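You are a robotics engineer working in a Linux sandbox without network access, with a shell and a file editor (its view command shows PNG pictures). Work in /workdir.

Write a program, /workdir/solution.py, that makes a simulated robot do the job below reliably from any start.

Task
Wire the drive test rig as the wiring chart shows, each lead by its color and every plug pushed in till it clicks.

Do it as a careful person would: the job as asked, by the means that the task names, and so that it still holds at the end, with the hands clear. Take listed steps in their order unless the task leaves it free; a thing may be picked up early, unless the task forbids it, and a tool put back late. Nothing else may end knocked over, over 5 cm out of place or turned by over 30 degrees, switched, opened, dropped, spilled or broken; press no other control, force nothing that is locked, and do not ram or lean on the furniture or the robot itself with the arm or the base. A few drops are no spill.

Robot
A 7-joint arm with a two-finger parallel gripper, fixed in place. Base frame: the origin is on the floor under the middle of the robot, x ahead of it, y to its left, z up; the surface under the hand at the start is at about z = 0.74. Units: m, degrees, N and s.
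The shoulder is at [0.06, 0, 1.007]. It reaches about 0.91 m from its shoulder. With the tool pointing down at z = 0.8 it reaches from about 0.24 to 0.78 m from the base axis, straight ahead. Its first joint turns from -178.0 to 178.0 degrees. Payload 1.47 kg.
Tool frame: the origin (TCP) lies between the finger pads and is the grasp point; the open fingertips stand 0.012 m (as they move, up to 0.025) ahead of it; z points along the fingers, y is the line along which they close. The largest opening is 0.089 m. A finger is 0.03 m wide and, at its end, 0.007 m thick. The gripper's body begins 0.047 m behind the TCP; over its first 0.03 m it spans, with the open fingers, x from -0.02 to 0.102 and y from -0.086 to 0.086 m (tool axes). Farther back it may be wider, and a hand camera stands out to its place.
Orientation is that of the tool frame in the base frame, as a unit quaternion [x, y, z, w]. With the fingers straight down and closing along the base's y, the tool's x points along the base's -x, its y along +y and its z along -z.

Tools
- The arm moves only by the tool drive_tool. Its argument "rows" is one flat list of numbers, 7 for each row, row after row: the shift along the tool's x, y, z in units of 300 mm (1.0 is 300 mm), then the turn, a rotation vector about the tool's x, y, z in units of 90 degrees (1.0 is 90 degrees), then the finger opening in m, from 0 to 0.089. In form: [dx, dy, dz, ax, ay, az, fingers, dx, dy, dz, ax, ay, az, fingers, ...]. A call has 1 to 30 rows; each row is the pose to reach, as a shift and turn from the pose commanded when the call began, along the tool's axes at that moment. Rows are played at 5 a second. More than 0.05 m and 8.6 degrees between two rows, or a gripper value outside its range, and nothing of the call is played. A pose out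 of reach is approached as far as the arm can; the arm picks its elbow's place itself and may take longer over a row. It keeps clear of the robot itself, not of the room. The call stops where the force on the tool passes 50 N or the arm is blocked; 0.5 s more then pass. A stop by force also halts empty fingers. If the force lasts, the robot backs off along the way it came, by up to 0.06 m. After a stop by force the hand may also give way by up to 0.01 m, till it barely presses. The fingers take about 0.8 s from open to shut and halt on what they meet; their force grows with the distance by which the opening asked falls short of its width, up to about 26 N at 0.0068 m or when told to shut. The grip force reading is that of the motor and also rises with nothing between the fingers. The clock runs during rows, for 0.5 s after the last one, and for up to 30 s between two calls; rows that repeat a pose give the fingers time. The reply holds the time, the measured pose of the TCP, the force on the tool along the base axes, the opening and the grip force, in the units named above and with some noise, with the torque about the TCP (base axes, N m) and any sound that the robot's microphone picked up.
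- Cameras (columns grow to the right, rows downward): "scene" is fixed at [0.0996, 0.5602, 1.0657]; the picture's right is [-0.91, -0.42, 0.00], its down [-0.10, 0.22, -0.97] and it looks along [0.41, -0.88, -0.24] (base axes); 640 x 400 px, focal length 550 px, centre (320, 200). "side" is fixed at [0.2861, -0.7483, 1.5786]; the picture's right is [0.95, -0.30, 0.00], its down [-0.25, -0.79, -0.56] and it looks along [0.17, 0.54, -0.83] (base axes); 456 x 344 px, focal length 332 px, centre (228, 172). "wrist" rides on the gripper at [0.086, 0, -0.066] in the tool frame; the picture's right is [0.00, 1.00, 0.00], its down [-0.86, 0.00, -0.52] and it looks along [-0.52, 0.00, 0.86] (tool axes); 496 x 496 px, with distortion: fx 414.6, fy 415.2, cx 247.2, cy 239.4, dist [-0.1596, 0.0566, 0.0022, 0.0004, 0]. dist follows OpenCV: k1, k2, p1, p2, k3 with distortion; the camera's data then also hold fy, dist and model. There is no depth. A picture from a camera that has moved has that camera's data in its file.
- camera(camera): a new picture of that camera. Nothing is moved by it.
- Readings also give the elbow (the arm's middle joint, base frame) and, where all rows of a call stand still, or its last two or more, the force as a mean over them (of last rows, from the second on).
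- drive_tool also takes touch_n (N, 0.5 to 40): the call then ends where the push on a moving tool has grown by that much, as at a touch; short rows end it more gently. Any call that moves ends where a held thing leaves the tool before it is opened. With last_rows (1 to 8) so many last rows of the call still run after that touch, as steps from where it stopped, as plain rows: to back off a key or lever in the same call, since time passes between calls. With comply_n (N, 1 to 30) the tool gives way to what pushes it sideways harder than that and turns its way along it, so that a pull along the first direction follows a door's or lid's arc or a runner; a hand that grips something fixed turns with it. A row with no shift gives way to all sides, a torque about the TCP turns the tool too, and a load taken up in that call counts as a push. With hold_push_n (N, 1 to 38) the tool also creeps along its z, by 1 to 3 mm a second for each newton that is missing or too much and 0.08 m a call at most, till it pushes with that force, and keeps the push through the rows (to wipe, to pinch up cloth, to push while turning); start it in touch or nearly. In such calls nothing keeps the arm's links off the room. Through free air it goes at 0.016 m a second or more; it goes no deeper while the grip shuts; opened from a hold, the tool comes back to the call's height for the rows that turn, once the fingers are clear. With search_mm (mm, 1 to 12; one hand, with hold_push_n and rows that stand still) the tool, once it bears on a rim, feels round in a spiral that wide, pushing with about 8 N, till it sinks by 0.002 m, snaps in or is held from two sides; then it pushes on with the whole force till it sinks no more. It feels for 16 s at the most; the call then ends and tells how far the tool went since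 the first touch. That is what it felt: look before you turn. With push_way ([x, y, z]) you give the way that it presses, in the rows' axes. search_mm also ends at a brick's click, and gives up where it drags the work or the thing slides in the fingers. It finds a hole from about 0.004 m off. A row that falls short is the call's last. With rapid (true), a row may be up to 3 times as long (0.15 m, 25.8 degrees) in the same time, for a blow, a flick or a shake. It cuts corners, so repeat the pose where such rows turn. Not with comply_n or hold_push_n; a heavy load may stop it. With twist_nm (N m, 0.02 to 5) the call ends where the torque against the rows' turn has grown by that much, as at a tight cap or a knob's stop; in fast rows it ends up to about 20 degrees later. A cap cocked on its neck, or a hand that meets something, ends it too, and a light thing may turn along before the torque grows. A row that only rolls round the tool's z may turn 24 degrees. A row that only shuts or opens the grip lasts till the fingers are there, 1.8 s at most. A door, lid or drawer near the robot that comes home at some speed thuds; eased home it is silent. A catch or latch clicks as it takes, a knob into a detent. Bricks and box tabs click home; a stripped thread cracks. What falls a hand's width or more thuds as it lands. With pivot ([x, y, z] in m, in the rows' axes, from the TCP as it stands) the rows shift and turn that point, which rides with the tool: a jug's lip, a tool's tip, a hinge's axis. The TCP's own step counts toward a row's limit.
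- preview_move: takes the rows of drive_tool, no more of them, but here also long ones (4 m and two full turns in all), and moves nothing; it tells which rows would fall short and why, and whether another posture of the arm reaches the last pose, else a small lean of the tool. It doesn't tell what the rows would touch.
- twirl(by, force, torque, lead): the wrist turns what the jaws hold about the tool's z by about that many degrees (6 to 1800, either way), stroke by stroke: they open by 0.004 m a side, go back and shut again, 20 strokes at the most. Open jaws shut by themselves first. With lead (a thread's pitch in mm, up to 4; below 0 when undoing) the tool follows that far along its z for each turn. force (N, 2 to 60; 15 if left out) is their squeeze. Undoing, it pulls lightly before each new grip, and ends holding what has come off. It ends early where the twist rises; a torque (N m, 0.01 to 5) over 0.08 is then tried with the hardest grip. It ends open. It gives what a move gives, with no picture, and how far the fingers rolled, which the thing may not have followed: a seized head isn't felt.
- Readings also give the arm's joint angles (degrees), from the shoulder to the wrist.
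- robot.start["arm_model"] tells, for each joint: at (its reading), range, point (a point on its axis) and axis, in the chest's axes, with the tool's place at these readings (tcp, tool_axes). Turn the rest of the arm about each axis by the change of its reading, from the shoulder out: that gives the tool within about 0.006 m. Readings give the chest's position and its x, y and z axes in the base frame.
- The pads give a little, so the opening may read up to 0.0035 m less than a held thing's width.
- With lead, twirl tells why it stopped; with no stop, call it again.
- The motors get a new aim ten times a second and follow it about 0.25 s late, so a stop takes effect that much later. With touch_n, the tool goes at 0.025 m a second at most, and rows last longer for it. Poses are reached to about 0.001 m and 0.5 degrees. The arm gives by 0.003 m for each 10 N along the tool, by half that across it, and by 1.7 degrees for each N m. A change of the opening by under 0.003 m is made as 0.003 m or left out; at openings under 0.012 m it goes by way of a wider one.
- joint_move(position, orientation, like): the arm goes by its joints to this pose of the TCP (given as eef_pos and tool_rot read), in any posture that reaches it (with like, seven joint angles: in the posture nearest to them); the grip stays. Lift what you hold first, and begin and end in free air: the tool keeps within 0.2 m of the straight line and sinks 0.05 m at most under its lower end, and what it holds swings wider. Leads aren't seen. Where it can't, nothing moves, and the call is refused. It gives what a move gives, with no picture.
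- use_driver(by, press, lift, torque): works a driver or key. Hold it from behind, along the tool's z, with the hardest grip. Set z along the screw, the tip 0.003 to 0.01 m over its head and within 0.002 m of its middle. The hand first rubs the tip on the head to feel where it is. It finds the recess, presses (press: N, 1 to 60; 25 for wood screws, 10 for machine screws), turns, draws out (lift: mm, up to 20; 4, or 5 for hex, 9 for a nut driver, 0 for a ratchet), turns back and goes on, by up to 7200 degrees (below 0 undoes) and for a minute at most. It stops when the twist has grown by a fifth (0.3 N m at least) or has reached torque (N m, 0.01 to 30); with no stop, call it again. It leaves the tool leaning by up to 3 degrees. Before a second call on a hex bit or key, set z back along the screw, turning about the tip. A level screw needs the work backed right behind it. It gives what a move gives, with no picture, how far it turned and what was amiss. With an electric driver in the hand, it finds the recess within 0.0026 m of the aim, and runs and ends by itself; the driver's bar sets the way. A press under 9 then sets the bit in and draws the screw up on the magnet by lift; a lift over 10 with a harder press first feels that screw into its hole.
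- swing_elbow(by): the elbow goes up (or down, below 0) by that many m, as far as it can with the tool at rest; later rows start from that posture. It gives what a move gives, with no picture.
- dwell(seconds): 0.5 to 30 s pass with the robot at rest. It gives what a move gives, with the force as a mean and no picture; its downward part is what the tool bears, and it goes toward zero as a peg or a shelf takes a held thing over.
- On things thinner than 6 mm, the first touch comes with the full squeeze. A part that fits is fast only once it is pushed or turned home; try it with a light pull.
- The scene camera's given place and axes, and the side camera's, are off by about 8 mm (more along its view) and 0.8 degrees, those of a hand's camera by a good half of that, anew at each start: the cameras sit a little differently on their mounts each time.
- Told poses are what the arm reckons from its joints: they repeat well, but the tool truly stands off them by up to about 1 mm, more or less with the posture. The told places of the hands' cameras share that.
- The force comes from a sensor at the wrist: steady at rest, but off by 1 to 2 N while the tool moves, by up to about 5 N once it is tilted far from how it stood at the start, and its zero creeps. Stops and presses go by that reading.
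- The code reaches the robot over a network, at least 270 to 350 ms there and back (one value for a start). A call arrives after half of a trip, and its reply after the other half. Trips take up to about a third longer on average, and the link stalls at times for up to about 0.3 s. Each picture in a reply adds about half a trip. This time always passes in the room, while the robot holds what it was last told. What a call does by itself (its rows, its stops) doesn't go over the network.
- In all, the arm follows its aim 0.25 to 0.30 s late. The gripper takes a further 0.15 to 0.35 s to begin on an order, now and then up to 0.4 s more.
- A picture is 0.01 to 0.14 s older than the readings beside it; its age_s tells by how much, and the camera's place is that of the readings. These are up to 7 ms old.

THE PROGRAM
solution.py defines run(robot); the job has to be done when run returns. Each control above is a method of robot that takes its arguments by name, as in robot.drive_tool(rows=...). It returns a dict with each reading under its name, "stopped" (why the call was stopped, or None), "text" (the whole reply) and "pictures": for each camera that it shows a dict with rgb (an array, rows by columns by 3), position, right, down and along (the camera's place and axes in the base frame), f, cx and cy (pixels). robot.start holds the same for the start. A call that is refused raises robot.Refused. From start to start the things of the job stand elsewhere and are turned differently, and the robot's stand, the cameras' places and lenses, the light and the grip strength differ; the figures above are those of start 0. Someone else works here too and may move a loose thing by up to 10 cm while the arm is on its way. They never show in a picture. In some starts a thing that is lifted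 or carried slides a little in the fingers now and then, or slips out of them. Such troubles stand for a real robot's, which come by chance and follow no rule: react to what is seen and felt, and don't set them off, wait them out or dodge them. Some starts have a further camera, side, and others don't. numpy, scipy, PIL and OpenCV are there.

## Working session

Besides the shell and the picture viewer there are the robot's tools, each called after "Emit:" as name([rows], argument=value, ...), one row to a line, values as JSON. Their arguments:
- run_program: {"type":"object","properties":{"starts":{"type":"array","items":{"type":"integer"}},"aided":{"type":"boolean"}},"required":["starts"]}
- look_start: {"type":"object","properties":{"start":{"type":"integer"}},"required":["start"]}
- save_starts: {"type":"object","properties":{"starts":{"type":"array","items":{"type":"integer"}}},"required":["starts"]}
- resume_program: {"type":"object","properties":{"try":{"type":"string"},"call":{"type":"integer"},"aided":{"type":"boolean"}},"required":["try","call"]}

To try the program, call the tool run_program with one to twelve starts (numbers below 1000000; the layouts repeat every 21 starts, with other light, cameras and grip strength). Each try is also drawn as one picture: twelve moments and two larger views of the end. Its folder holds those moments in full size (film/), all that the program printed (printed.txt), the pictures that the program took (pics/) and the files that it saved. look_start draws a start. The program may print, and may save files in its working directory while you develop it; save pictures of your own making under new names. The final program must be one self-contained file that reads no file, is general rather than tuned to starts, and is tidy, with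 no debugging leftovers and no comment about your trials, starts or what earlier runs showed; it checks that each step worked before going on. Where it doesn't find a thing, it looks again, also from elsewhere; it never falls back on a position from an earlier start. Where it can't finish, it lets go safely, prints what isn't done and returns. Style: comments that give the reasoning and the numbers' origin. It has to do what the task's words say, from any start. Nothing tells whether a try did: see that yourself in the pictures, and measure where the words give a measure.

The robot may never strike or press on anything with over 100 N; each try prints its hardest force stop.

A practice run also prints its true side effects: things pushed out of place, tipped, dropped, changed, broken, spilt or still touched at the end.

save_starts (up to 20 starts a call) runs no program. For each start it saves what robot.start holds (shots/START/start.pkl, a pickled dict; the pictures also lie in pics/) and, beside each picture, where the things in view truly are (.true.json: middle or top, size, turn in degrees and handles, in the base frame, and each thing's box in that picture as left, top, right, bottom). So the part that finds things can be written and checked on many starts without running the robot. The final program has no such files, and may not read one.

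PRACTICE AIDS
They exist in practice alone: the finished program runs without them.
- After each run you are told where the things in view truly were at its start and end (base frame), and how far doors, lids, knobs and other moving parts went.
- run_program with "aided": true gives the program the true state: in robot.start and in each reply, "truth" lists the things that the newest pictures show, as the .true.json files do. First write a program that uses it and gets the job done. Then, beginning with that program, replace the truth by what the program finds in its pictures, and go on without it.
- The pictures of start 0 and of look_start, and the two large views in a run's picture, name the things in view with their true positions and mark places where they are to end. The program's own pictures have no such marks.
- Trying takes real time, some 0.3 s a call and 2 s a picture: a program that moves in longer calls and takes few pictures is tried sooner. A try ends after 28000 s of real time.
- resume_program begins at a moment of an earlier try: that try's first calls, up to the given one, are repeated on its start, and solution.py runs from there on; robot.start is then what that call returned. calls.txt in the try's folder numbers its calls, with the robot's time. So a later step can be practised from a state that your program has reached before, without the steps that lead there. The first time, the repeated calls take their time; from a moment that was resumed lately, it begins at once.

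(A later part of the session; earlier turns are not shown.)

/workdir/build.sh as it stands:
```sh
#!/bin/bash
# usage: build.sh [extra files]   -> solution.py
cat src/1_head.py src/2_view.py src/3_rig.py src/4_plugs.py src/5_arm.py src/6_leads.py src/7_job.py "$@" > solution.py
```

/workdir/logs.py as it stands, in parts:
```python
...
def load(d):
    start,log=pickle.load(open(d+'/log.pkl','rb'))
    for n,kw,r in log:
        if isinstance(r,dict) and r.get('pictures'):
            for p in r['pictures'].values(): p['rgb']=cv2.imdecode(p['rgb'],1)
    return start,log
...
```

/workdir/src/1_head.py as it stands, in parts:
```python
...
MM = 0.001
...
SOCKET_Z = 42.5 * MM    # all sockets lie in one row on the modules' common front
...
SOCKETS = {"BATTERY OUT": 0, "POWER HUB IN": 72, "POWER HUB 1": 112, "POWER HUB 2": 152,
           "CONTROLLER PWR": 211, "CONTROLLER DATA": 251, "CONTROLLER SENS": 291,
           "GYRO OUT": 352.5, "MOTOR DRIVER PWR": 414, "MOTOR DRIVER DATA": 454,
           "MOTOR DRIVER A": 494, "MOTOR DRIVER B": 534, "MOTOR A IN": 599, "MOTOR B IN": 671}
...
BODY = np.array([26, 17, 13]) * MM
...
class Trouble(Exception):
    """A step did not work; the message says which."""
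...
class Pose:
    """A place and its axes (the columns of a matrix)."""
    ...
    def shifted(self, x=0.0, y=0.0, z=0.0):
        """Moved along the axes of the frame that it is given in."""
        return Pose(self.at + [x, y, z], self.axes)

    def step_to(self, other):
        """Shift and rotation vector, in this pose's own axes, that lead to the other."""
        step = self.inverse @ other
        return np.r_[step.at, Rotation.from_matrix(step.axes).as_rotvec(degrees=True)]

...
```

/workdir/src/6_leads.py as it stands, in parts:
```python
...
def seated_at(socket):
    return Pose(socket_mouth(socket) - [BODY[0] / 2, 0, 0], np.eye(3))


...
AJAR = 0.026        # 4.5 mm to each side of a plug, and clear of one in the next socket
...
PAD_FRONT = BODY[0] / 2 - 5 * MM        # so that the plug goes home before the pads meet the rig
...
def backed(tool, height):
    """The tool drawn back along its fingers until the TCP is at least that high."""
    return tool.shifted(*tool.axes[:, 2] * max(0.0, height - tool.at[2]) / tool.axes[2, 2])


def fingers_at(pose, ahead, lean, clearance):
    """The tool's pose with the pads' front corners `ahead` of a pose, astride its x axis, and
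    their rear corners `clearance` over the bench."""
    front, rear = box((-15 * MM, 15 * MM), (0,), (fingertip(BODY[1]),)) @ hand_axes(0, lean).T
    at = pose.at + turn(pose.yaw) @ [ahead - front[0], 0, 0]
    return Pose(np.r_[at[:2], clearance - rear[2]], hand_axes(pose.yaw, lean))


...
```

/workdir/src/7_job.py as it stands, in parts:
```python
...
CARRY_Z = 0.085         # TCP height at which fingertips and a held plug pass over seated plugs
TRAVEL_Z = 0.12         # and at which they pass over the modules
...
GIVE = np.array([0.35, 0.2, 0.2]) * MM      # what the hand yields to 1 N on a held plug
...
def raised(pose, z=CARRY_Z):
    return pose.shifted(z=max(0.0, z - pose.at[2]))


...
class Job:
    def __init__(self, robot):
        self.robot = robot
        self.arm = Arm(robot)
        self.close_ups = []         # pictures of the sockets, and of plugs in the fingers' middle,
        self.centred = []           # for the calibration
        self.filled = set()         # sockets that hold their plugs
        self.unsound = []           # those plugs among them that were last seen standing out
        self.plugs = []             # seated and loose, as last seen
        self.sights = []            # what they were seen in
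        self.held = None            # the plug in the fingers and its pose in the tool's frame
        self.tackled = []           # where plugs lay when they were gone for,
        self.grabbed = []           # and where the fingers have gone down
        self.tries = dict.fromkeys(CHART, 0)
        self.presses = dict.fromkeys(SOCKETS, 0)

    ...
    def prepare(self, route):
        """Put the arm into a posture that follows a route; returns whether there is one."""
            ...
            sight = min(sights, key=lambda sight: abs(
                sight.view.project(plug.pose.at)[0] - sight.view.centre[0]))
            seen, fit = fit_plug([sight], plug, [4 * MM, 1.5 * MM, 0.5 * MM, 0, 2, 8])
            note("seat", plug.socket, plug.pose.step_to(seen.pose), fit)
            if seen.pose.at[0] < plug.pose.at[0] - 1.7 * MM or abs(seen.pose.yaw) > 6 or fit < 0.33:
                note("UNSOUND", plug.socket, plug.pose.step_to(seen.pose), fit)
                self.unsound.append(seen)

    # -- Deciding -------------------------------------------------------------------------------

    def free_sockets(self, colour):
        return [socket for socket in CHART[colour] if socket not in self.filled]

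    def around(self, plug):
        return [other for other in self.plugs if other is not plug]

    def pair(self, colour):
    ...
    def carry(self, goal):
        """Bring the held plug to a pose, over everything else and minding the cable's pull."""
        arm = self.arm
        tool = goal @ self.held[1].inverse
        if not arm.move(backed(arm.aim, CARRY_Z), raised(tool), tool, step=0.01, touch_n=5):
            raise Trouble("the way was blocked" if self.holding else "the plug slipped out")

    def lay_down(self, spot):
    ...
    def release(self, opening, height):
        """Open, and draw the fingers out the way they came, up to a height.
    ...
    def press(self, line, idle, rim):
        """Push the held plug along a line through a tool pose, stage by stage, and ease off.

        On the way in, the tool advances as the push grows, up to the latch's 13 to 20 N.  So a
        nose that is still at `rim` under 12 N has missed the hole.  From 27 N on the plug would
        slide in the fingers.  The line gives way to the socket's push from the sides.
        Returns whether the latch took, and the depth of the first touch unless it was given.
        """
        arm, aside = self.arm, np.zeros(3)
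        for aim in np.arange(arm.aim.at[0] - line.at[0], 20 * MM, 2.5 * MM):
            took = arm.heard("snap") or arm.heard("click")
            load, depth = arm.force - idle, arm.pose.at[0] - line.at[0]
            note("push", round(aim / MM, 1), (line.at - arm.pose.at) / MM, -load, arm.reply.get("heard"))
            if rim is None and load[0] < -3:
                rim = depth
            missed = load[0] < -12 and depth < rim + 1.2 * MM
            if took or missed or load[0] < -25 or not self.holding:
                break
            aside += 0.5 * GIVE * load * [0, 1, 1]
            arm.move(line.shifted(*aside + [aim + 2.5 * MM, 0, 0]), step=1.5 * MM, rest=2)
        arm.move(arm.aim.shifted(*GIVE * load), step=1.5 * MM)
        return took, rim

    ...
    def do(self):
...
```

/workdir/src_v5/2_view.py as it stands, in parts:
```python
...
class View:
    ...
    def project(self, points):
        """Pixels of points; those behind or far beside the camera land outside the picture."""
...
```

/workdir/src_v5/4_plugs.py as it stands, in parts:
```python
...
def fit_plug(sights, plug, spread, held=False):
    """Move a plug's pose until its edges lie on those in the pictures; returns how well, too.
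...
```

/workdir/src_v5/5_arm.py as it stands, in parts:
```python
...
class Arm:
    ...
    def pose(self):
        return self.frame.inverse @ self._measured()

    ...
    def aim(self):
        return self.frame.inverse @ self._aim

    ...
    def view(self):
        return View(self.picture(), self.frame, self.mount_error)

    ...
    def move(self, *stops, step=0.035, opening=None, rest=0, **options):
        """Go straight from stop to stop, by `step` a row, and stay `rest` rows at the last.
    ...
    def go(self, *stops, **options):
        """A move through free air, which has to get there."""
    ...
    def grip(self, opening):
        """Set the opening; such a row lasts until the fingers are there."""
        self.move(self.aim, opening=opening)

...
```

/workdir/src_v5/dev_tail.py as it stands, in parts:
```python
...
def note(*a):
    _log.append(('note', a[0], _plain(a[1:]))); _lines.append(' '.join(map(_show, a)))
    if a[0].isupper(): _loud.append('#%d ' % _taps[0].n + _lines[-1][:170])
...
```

```bash
cd /workdir && python - <<'E'
import glob,re
import numpy as np
for d in sorted(glob.glob('runs/02[12]*')):
    sock=None;out=[]
    for l in open(d+'/log.txt'):
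        if l.startswith('connect'): sock=l
        if sock and 'BATTERY' in sock:
            if l.startswith('held'): out.append('\n    |')
            if l.startswith('FELT'): out.append('FELT')
            if l.startswith('push'):
                v=[[float(x) for x in g.split()] for g in re.findall(r'\[(.*?)\]',l)]
                if v[1][0]>1.5: out.append('%.1f:(%.0f,%.0f,%.0f)'%(-v[0][0],*v[1])+'!'*('snap' in l))
    print(d[5:],' '.join(out)[5:])
E
```

```text
021_start21 | -7.6:(3,0,-2) -6.6:(7,1,-4) -5.1:(10,1,-5) -4.6:(13,0,-5) -0.2:(9,0,-3)!
021_start24 | -7.6:(2,-0,0) -6.9:(7,3,-1) -6.6:(10,4,-2) -4.3:(11,4,-2) -3.6:(13,5,-2) -2.7:(16,6,-3) 1.2:(14,4,-3)!
021_start27 | -7.6:(2,1,0) -6.4:(8,2,-0) -6.0:(11,4,-2) -3.7:(13,4,-2) -3.0:(15,5,-2) 1.0:(12,2,-0)!
021_start29 | -7.8:(3,1,-0) -7.7:(6,2,-1) -7.5:(11,5,-3) -6.6:(14,6,-4) 
    | FELT -3.2:(8,0,-1) -3.4:(17,11,-9) 0.5:(12,6,-5)!
021_start34 | -7.1:(2,0,-1) -6.2:(7,3,-4) -4.9:(10,4,-5) -3.9:(13,5,-5) -3.5:(16,5,-5) -3.4:(18,5,-5) -2.7:(22,6,-6) -2.0:(26,7,-7) 
    | FELT -1.9:(8,1,0) -4.0:(10,3,-2) -3.7:(16,6,-5) -3.2:(20,7,-6) -2.9:(23,7,-5) -2.3:(28,8,-7) 
    | FELT -2.6:(8,-0,-1) 0.5:(9,4,-7)!
021_start40 | -7.5:(2,-0,1) -6.9:(7,2,-1) -6.4:(9,3,-2) -4.2:(12,5,-2) -3.5:(14,5,-3) -2.7:(17,6,-4) 1.2:(12,2,-2)!
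022_start42 | -7.6:(3,-0,-1) -6.6:(6,1,-3) -5.9:(9,2,-3) -3.9:(13,1,-5) -3.2:(15,0,-6) 0.5:(13,1,-3)!
022_start43 | -7.4:(3,1,1) -7.1:(8,3,-1) -5.0:(9,3,-1) -4.3:(13,4,-2) -3.6:(15,5,-3) 0.5:(13,4,-2)!
022_start44 | -7.9:(4,1,-0) -7.4:(9,4,-2) -5.9:(10,4,-3) -5.1:(13,5,-3) -4.4:(16,5,-3) -0.3:(11,2,-1)!
022_start45 | -7.8:(3,-0,1) -7.0:(6,2,0) -6.5:(10,4,-2) -4.6:(11,3,-1) -3.9:(13,4,-2) 0.9:(12,4,-2)!
022_start46 | -8.2:(4,1,-1) -7.7:(9,3,-3) -7.0:(11,4,-2) -5.0:(11,4,-2) -3.9:(16,6,-4) 0.3:(11,3,-2)!
022_start48 | -9.4:(2,-0,0) -9.0:(6,2,-1) -8.2:(11,4,-3) -6.1:(12,4,-3) -5.5:(15,5,-3) -1.1:(10,2,-1)!
022_start50 | -8.4:(3,-0,-0) -7.9:(8,2,-2) -7.4:(12,5,-3) 
    | FELT -4.3:(7,-1,-1) -5.1:(8,4,-3) -5.0:(12,4,-4) -4.6:(16,7,-5) -3.5:(17,6,-4) -0.2:(15,4,-3)!
022_start53 | -8.1:(3,0,2) -7.8:(8,3,-1) -7.5:(12,5,-2) 
    | FELT 0.5:(7,0,-0)!
022_start54 | -8.4:(2,1,0) -7.9:(8,4,-1) -7.1:(10,4,-2) -4.9:(11,4,-0) -4.4:(14,5,-1) -0.0:(10,1,0)!
022_start58 | -7.5:(3,1,-0) -7.4:(5,2,0) -6.7:(11,6,-2) -6.1:(14,7,-3) -4.0:(13,5,-2) -3.0:(17,7,-3) 0.9:(13,4,-1)!
022_start59 | -8.0:(4,1,2) -7.2:(10,4,-2) -6.8:(11,4,-1) -4.7:(13,4,-2) -4.2:(15,5,-2) 0.2:(12,4,-1)!
022_start61 | -8.6:(4,1,-0) -8.3:(9,3,-2) -8.0:(13,6,-3) 
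    | FELT -4.0:(8,-1,-1) -0.8:(11,3,-9)!
```

```bash
cd /workdir && cat > t_side.py <<'E'
import glob,re,sys,collections
import numpy as np
R=collections.defaultdict(list)
for d in sorted(sum([glob.glob(f'runs/{a}*') for a in sys.argv[1:]],[])):
    sock=None
    for l in open(d+'/log.txt'):
        if l.startswith('connect'): sock=re.match(r'connect (.*) [a-z]+<',l)[1]; P=[]; first=True
        if l.startswith('BLOCKED'): 
            if first and P: R[sock].append([*P[min(2,len(P)-1)],0,np.nan])
            first=False
        if l.startswith('push') and first:
            v=[[float(x) for x in g.split()] for g in re.findall(r'\[(.*?)\]',l)]
            if v[1][0]>3: P.append([*v[1],v[0][1],v[0][2]])
            if 'snap' in l and P: R[sock].append([*P[min(2,len(P)-1)],1,max(p[0] for p in P)])
for k,v in R.items():
    v=np.array(v); print('%-18s n%d ok%.2f F %s sd %s off %s peak %.0f'%(k,len(v),v[:,5].mean(),v[:,:3].mean(0).round(1),v[:,1:3].std(0).round(1),v[:,3:5].mean(0).round(2),np.nanmean(v[:,6])))
E
python t_side.py 021 022
```

```text
BATTERY OUT        n18 ok0.72 F [11.7  4.  -2.6] sd [1.4 1.4] off [0.03 0.09] peak 15
POWER HUB IN       n18 ok1.00 F [10.7  2.7 -2.1] sd [1.1 0.8] off [-0.3   0.22] peak 14
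CONTROLLER SENS    n18 ok1.00 F [10.3  0.8 -3.9] sd [1.1 1.1] off [-0.22 -0.27] peak 14
GYRO OUT           n18 ok1.00 F [10.5  0.4 -3.5] sd [1.  1.1] off [-0.21 -0.16] peak 13
POWER HUB 2        n18 ok1.00 F [10.1  2.1 -2.7] sd [1.2 1. ] off [-0.11 -0.17] peak 14
MOTOR DRIVER PWR   n18 ok1.00 F [10.6  0.2 -3.4] sd [1.  1.2] off [-0.07 -0.06] peak 14
CONTROLLER PWR     n18 ok1.00 F [10.   1.8 -2.4] sd [1.1 0.9] off [-0.18  0.39] peak 14
POWER HUB 1        n18 ok1.00 F [ 9.7  2.1 -2.6] sd [1.2 0.8] off [-0.14 -0.01] peak 14
MOTOR DRIVER DATA  n18 ok1.00 F [ 7.3 -0.4 -1.8] sd [0.6 1.2] off [0.06 0.18] peak 14
CONTROLLER DATA    n18 ok0.94 F [ 7.3  0.6 -1.6] sd [0.7 1.1] off [-0.21  0.18] peak 14
MOTOR A IN         n18 ok1.00 F [10.7 -1.1 -3. ] sd [1.2 0.9] off [ 0.54 -0.04] peak 14
MOTOR DRIVER A     n18 ok1.00 F [10.5 -0.7 -3.7] sd [1.  0.9] off [-0.04 -0.23] peak 13
MOTOR B IN         n18 ok1.00 F [10.4 -1.4 -2.9] sd [0.7 1. ] off [ 0.56 -0.03] peak 14
MOTOR DRIVER B     n19 ok0.95 F [11.5 -1.  -3.2] sd [0.8 0.8] off [0.02 0.23] peak 14
```

```bash
cd /workdir && python - <<'E'
p='src/7_job.py'
s=open(p).read()
def rep(a,b):
    global s
    assert s.count(a)==1,a
    s=s.replace(a,b)
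rep("""        tool = goal @ self.held[1].inverse
        if not arm.move(backed(arm.aim, CARRY_Z), raised(tool), tool, step=0.01, touch_n=5):
            raise Trouble("the way was blocked" if self.holding else "the plug slipped out")
""","""        tool, idle = goal @ self.held[1].inverse, arm.force
        for _ in range(2):      # a swing of the elbow jolts the hand, but leaves no force behind
            if arm.move(backed(arm.aim, CARRY_Z), raised(tool), tool, step=0.01, touch_n=5):
                return
            note("JOLT", arm.pose, arm.force - idle, arm.gap)
            if not self.holding or np.linalg.norm(arm.force - idle) > 1.5:
                break
        raise Trouble("the way was blocked" if self.holding else "the plug slipped out")
""")
a=s.index("        self.unsound = []\n        for plug in (plug"); b=s.index("    # -- Deciding")
s=s[:a]+'''        fitted = []
        for plug in (plug for plug in self.plugs if plug.socket):
            sight = min(sights, key=lambda sight: abs(
                sight.view.project(plug.pose.at)[0] - sight.view.centre[0]))
            fitted.append(fit_plug([sight], plug, [4 * MM, 1.5 * MM, 0.5 * MM, 0, 2, 8]))
            note("seat", plug.socket, plug.pose.step_to(fitted[-1][0].pose), fitted[-1][1])
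        # Each is measured against the others, which takes out what error the calibration has.
        usual = np.median([plug.pose.at[0] for plug, _ in fitted] or [0])
        self.unsound = [replace(plug, pose=plug.pose.shifted(x=-BODY[0] / 2 - usual))
                        for plug, fit in fitted if plug.pose.at[0] < usual - 1.8 * MM
                        or abs(plug.pose.yaw) > 6 or fit < 0.33]
        note("UNSOUND", self.unsound) if self.unsound else None

'''+s[b:]
rep("aside += 0.5 * GIVE","aside += 0.8 * GIVE")
rep("missed = load[0] < -12 and","missed = load[0] < -14 and")
rep("still at `rim` under 12 N","still at `rim` under 14 N")
open(p,'w').write(s)
E
cat src/exp.py; tail -5 runs/022_start43/calls.txt | cut -c1-150; grep -n "^stock" runs/022_start43/log.txt | tail -1 | rev | cut -c1-200 | rev
```

```text
CASES = {(0.5431, 0.1528, 0.8006): {'at': [0.559612523524156, 0.4035245754447123, 0.7401110317011322], 'yaw': 0.05543513870300905, 'me': [-0.0021898408553604593, 0.0040694383274752005, 0.0004637410082647564, 0.3688104353441799, -0.1560563152946783, -0.12997536314999517], 'sock': 'CONTROLLER DATA', 'lean': 0, 'model': {'at': [63.3, -35.16, -30.67, 129.85, -17.21, 81.82, -140.03], 'range': [[-175.0, 175.0], [-116.0, 118.0], [-175.0, 175.0], [-3.0, 181.0], [-175.0, 175.0], [-95.0, 178.0], [-175.0, 175.0]], 'point': [[0.06, 0.0, 0.0], [0.06, 0.0, 0.0], [-0.0158, -0.1508, 0.2395], [0.0247, -0.1298, 0.2655], [0.3073, 0.0773, 0.2896], [0.3073, 0.0773, 0.2896], [0.3654, 0.1261, 0.1925]], 'axis': [[0.0, 0.0, 1.0], [-0.8934, 0.4493, 0.0], [-0.2588, -0.5145, 0.8175], [-0.5811, 0.759, 0.2937], [0.7582, 0.6361, -0.1436], [-0.6426, 0.7662, 0.001], [-0.0016, -0.0001, -1.0]], 'slides': [False, False, False, False, False, False, False], 'tcp': [0.3651, 0.1261, 0.0427],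 'tool_axes': [[-1.0, -0.0003, 0.0016], [-0.0003, 1.0, -0.0001], [-0.0016, -0.0001, -1.0]]}}, (0.597, -0.31, 0.8033): {'at': [0.7872057310421005, -0.14533466391768363, 0.7400820740095465], 'yaw': -44.96509756977384, 'me': [-0.0010418357107128337, 0.005965111079761114, -0.004212767153194701, 0.24418319736566368, 0.19341138180324463, -0.4035950573357674], 'sock': 'CONTROLLER DATA', 'lean': 0, 'model': {'at': [92.15, -42.3, -64.55, 124.62, -38.09, 79.45, -136.99], 'range': [[-175.0, 175.0], [-116.0, 118.0], [-175.0, 175.0], [-3.0, 181.0], [-175.0, 175.0], [-95.0, 178.0], [-175.0, 175.0]], 'point': [[0.06, 0.0, 0.0], [0.06, 0.0, 0.0], [0.0674, -0.197, 0.2167], [0.1141, -0.1786, 0.2319], [0.401, 0.0239, 0.2294], [0.401, 0.0239, 0.2294], [0.4565, 0.0759, 0.1325]], 'axis': [[0.0, 0.0, 1.0], [-0.9993, -0.0375, 0.0], [0.0252, -0.6725, 0.7397], [-0.4545, 0.6513, 0.6077], [0.7184, 0.6713, -0.1822], [-0.6826, 0.7308, 0.0014], [-0.0002, 0.0017, -1.0]], 'slides': [False, False, False, False, False, False, False], 'tcp': [0.4565, 0.0762, -0.0173], 'tool_axes': [[-1.0, -0.0006, 0.0002], [-0.0006, 1.0, 0.0017], [-0.0002, 0.0017, -1.0]]}}, (0.5923, 0.2523, 0.8019): {'at': [0.609253997131611, 0.5026891024532929, 0.7400903668998461], 'yaw': -0.010874729845297032, 'me': [0.0023228075701764916, -0.0029787531335511586, -0.007769655273680972, 0.3627969024016287, -0.49714546327481635, 0.6045244898158693], 'sock': 'CONTROLLER DATA', 'lean': 10, 'model': {'at': [70.58, -32.37, -34.78, 120.51, -17.81, 87.05, -138.87], 'range': [[-175.0, 175.0], [-116.0, 118.0], [-175.0, 175.0], [-3.0, 181.0], [-175.0, 175.0], [-95.0, 178.0], [-175.0, 175.0]], 'point': [[0.06, 0.0, 0.0], [0.06, 0.0, 0.0], [0.0079, -0.1479, 0.2475], [0.0482, -0.1235, 0.2706], [0.3243, 0.0859, 0.3271], [0.3243, 0.0859, 0.3271], [0.3817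, 0.136, 0.2302]], 'axis': [[0.0, 0.0, 1.0], [-0.9431, 0.3325, 0.0], [-0.178, -0.5049, 0.8447], [-0.6144, 0.7275, 0.3054], [0.7526, 0.6566, -0.0501], [-0.6575, 0.7535, -0.0001], [0.0011, 0.0009, -1.0]], 'slides': [False, False, False, False, False, False, False], 'tcp': [0.3819, 0.1361, 0.0804], 'tool_axes': [[-1.0, 0.0004, -0.0011], [0.0004, 1.0, 0.0009], [0.0011, 0.0009, -1.0]]}}, (0.7706, -0.1303, 0.8063): {'at': [0.7866306325156573, -0.14650117232289106, 0.7399610326611841], 'yaw': -45.15135247765226, 'me': [0.002883519844977252, -0.0015101131219908165, 0.001080435321000424, -0.3705060190942095, -0.1255678502052631, 0.43265491377287674], 'sock': 'BATTERY OUT', 'lean': 10, 'model': {'at': [-36.16, 2.12, 2.64, 112.57, -0.09, 65.29, 146.55], 'range': [[-175.0, 175.0], [-116.0, 118.0], [-175.0, 175.0], [-3.0, 181.0], [-175.0, 175.0], [-95.0, 178.0], [-175.0, 175.0]], 'point': [[0.06, 0.0, 0.0], [0.06, 0.0, 0.0], [0.0687, -0.0064, 0.2928], [0.1125, -0.0354, 0.2909], [0.399, -0.225, 0.2182], [0.399, -0.225, 0.2182], [0.4624, -0.2669, 0.1212]], 'axis': [[0.0, 0.0, 1.0], [0.5901, 0.8073, 0.0], [0.0299, -0.0218, 0.9993], [0.5522, 0.8337, 0.0017], [0.7579, -0.5012, -0.4177], [0.5517, 0.834, 0.0003], [0.0005, 0.0001, -1.0]], 'slides': [False, False, False, False, False, False, False], 'tcp': [0.4625, -0.2669, -0.0286], 'tool_axes': [[-1.0, 0.0006, -0.0005], [0.0006, 1.0, 0.0001], [0.0005, 0.0001, -1.0]]}}}
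def run(robot):
    c = min(CASES.items(), key=lambda kv: np.linalg.norm(np.subtract(kv[0], robot.start['eef_pos'])))[1]
    robot.start['arm_model'] = c['model']
    job = Job(robot); arm = job.arm
    arm.frame = Pose(np.array(c['at']), turn(c['yaw'])); arm.mount_error = np.array(c['me'])
    arm.opening = 0.0
    def say(t): print(t, _show(arm.pose), arm.force.round(1), arm.gap, arm.reply.get('heard'))
    say('start')
    for i in range(8):
        if arm.force[0] > -1: break
        arm.move(arm.aim.shifted(x=max(-0.008, min(-0.001, 0.35 * MM * arm.force[0]))), step=1.5 * MM, rest=2); say('ease')
    arm._aim = arm._measured()
    arm.picture()
    arm.grip(AJAR); say('open'); arm.picture()
    tool = fingers_at(seated_at(c['sock']), -2 * MM, c['lean'], SOCKET_Z - 5 * MM)
    arm.go(tool, step=0.003, rest=2); say('there'); idle = arm.force; arm.picture()
    arm.grip(0.0); say('shut'); arm.picture()
    print(job.press(tool, idle, -np.inf)); say('end'); arm.picture()
    job.release()
519 908.7 s camera
520 909.3 s preview_move
521 911.4 s drive_tool
522 911.7 s camera
523 914.9 s drive_toolbash: rev: command not found
bash: rev: command not found
```

```bash
cd /workdir && cat > mkexp.py <<'E'
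import sys
from lib import *
d=sys.argv[1]; st,log=load(d)
stock=[e for e in log if e[0]=='note' and e[1]=='stock'][-1][2]
model={k:(np.array(v).tolist()) for k,v in st['arm_model'].items()}
open('src/exp.py','w').write(f'''
def run(robot):
    robot.start['arm_model'] = {model!r}
    job = Job(robot); arm = job.arm
    arm.frame = Pose(np.array({stock[2][1].tolist()}), np.array({stock[2][2].tolist()})); arm.mount_error = np.array({stock[3].tolist()})
    job.filled = set(SOCKETS)
    for sock, out in {sys.argv[2]}:
        tool = fingers_at(seated_at(sock), PAD_FRONT - MM, 0, SOCKET_Z - 4 * MM)
        job.prepare([backed(tool, TRAVEL_Z), tool])
        arm.go(backed(tool, TRAVEL_Z), opening=AJAR); arm.go(tool, step=0.01, rest=2); idle = arm.force
        arm.grip(0.0); x0 = arm.pose.at[0]
        for i in range(14):
            arm.move(arm.aim.shifted(x=-MM), rest=2)
            f = (arm.force - idle)[0]; gone = (x0 - arm.pose.at[0]) / MM
            note('pull', sock, gone, f, arm.reply.get('heard'))
            if gone > out: break
        arm.move(arm.aim.shifted(x=0.35 * MM * f), rest=2)
        job.release(AJAR, TRAVEL_Z)
    job.find_rig = lambda: None
    job.do()
    print(len(job.filled), job.unsound)
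''')
E
python mkexp.py runs/022_start43 "[('CONTROLLER SENS',3),('MOTOR DRIVER DATA',3),('POWER HUB 2',3.5),('MOTOR A IN',2.5),('POWER HUB IN',5.5)]" && ./build.sh src/exp.py src/dev_tail.py && python -c "import solution"
```

```text
(no output)
```

Emit:
resume_program(try="022_start43", call=523)

```text
start 43: the program ran to its end; ended at 1566 s after 370 calls; force stops 0; side effects: none; picture: runs/023_start43/film.png
truly, at the start (base frame, m): red lead middle [0.515, 0.43, 0.743]; red plug middle [0.611, 0.42, 0.746], turned -110.0 degrees; red plug middle [0.594, 0.375, 0.746], turned -110.0 degrees; black lead middle [0.471, 0.34, 0.743]; black plug middle [0.571, 0.326, 0.746], turned -112.0 degrees; black plug middle [0.553, 0.282, 0.746], turned -112.0 degrees; orange lead middle [0.421, 0.173, 0.742]; orange plug middle [0.543, 0.216, 0.746], turned -81.0 degrees; orange plug middle [0.55, 0.168, 0.746], turned -81.0 degrees; white lead middle [0.456, 0.071, 0.743]; white plug middle [0.552, 0.08, 0.746], turned -99.0 degrees; white plug middle [0.544, 0.033, 0.746], turned -99.0 degrees; blue lead middle [0.469, -0.059, 0.743]; blue plug middle [0.581, -0.022, 0.746], turned -84.0 degrees; blue plug middle [0.586, -0.069, 0.746], turned -84.0 degrees; yellow lead middle [0.491, -0.15, 0.743]
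truly, at the end (base frame, m): red lead middle [0.555, 0.367, 0.765]; red plug middle [0.646, 0.403, 0.782], turned -90.0 degrees; red plug middle [0.647, 0.331, 0.782], turned -90.0 degrees; black lead middle [0.552, 0.241, 0.762]; black plug middle [0.647, 0.291, 0.782], turned -90.0 degrees; black plug middle [0.647, 0.192, 0.782], turned -90.0 degrees; orange lead middle [0.541, 0.12, 0.763]; orange plug middle [0.647, 0.251, 0.782], turned -90.0 degrees; orange plug middle [0.647, -0.011, 0.782], turned -90.0 degrees; white lead middle [0.555, 0.078, 0.766]; white plug middle [0.646, 0.112, 0.782], turned -90.0 degrees; white plug middle [0.646, 0.051, 0.782], turned -90.0 degrees; blue lead middle [0.546, 0.052, 0.761]; blue plug middle [0.648, 0.152, 0.782], turned -89.0 degrees; blue plug middle [0.648, -0.051, 0.782], turned -90.0 degrees; yellow lead middle [0.557, -0.144, 0.763]
14 []
wall 351 cpu 43 calls 370
```

```bash
cd /workdir && sed 's/ p-\?[0-9.]* r-\?[0-9.]*//g; s/  */ /g' runs/023_start43/loud.txt | cut -c1-170; grep '^pull' runs/023_start43/log.txt | awk '{k=$2 $3 $4; n=NF; if(k!=p && $(n-2)<1.0 && last>2) printf "\n"; printf "%.1f:%.0f%s ", $(n-2), $(n-1), ($n=="None"?"":$n); last=$(n-2)}'; echo; grep '^seat' runs/023_start43/log.txt | head -14 | sed 's/  */ /g' | cut -c1-90
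```

```text
#11 POP
#42 POP
#76 POP
#91 DOUBT POWER HUB IN 0.024124943 1
#91 OUT POWER HUB IN
#91 DOUBT POWER HUB 2 0.0 1
#91 OUT POWER HUB 2
#91 DOUBT CONTROLLER SENS 0.0 1
#91 OUT CONTROLLER SENS
#125 TUG orange<[ -16.8 -157.9 6.5] y40.0>0.90 <[-107.6 -234.6 26.3] y36.0> 3.972 [0. 0. 0.] [-45. -30. 0.]
#147 TUG orange<[ -56.1 -193.6 6.5] y40.0>0.90 <[-119.7 -247. 26.3] y40.0> 1.277 [0. 0. 0.] [-70. 60. 0.]
#172 TUG orange<[-120. -144.7 6.5] y70.0>0.91 <[-151.1 -221.5 26.3] y66.0> 1.798 [0. 0. 0.] [-70. -45. 0.]
#199 DRAW orange 5.122 [0. 0. 0.]
#278 UNSOUND [blue<[ -15.7 -451.9 42.5] y0.4>0.00, yellow<[ -16.2 -596.1 42.7] y-0.1>0.00]
#293 PRESS MOTOR DRIVER DATA False 0.017 [ 0.77 -0.2 -0.3 ]
#322 UNSOUND [yellow<[ -16.2 -596.5 42.6] y-0.3>0.00]
#340 PRESS MOTOR A IN False 0.017 [ 1.25 -0.7 -0.06]
0.1:3 0.2:5 0.4:7 0.4:8 1.1:8 2.9:8 7.6:-0pop 
0.0:2 0.1:3 0.1:6 0.7:8 1.6:7 3.1:8 
0.0:-0 0.0:2 0.1:5 0.2:7 1.2:8 2.3:8 3.5:8 3.5:8 8.3:-1pop 
-0.1:-1 0.0:3 0.1:5 0.1:7 0.4:8 1.4:8 2.3:9 3.0:9 
0.1:3 0.1:5 1.0:7 1.5:8 1.7:8 3.3:9 4.0:9 8.8:-0pop 
seat BATTERY OUT [ 0.0004 -0.0003 0.0001 0. -0.5484 -0.3351] 0.51386756
seat POWER HUB IN [-0. 0.0001 0.0001 0. 0.3778 -0.0287] 0.46094903
seat POWER HUB 1 [ 0.0007 -0.0001 -0.0002 0. -0.132 0.0403] 0.46870047
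seat POWER HUB 2 [ 0.0005 0.0002 -0. 0. 0.3476 0.3479] 0.4993058
seat CONTROLLER PWR [ 0.0009 0.0002 -0.0001 0. 0.191 -0.0178] 0.57275915
seat CONTROLLER DATA [ 0.0002 -0.0002 -0.0001 0. 1.2619 1.2624] 0.40398264
seat CONTROLLER SENS [-0. 0.0004 0.0001 0. 0.3685 -0.1501] 0.48086336
seat GYRO OUT [-0.0001 0.0008 0.0001 0. -0.0637 0.5062] 0.48658118
seat MOTOR DRIVER PWR [ 0.0001 0.0019 0.0001 0. 0.0807 -0.5059] 0.50517726
seat MOTOR DRIVER DATA [-0.0026 0.0021 0. 0. 0.3486 0.4147] 0.45959085
seat MOTOR DRIVER A [-0.0006 0.0013 0.0001 0. 0.8575 -0.0185] 0.47802517
seat MOTOR DRIVER B [ 0.0002 0.001 -0.0001 0. 0.1122 0.3132] 0.40600023
seat MOTOR A IN [-0.003 0.0029 0.0002 0. -0.3261 -0.1256] 0.4385106
seat MOTOR B IN [ 0.0004 0.0014 -0.0001 0. 0.3522 0.4815] 0.4165636
```

```bash
cd /workdir && ./build.sh src/dev_tail.py && python -c "import solution"
```

```text
(no output)
```

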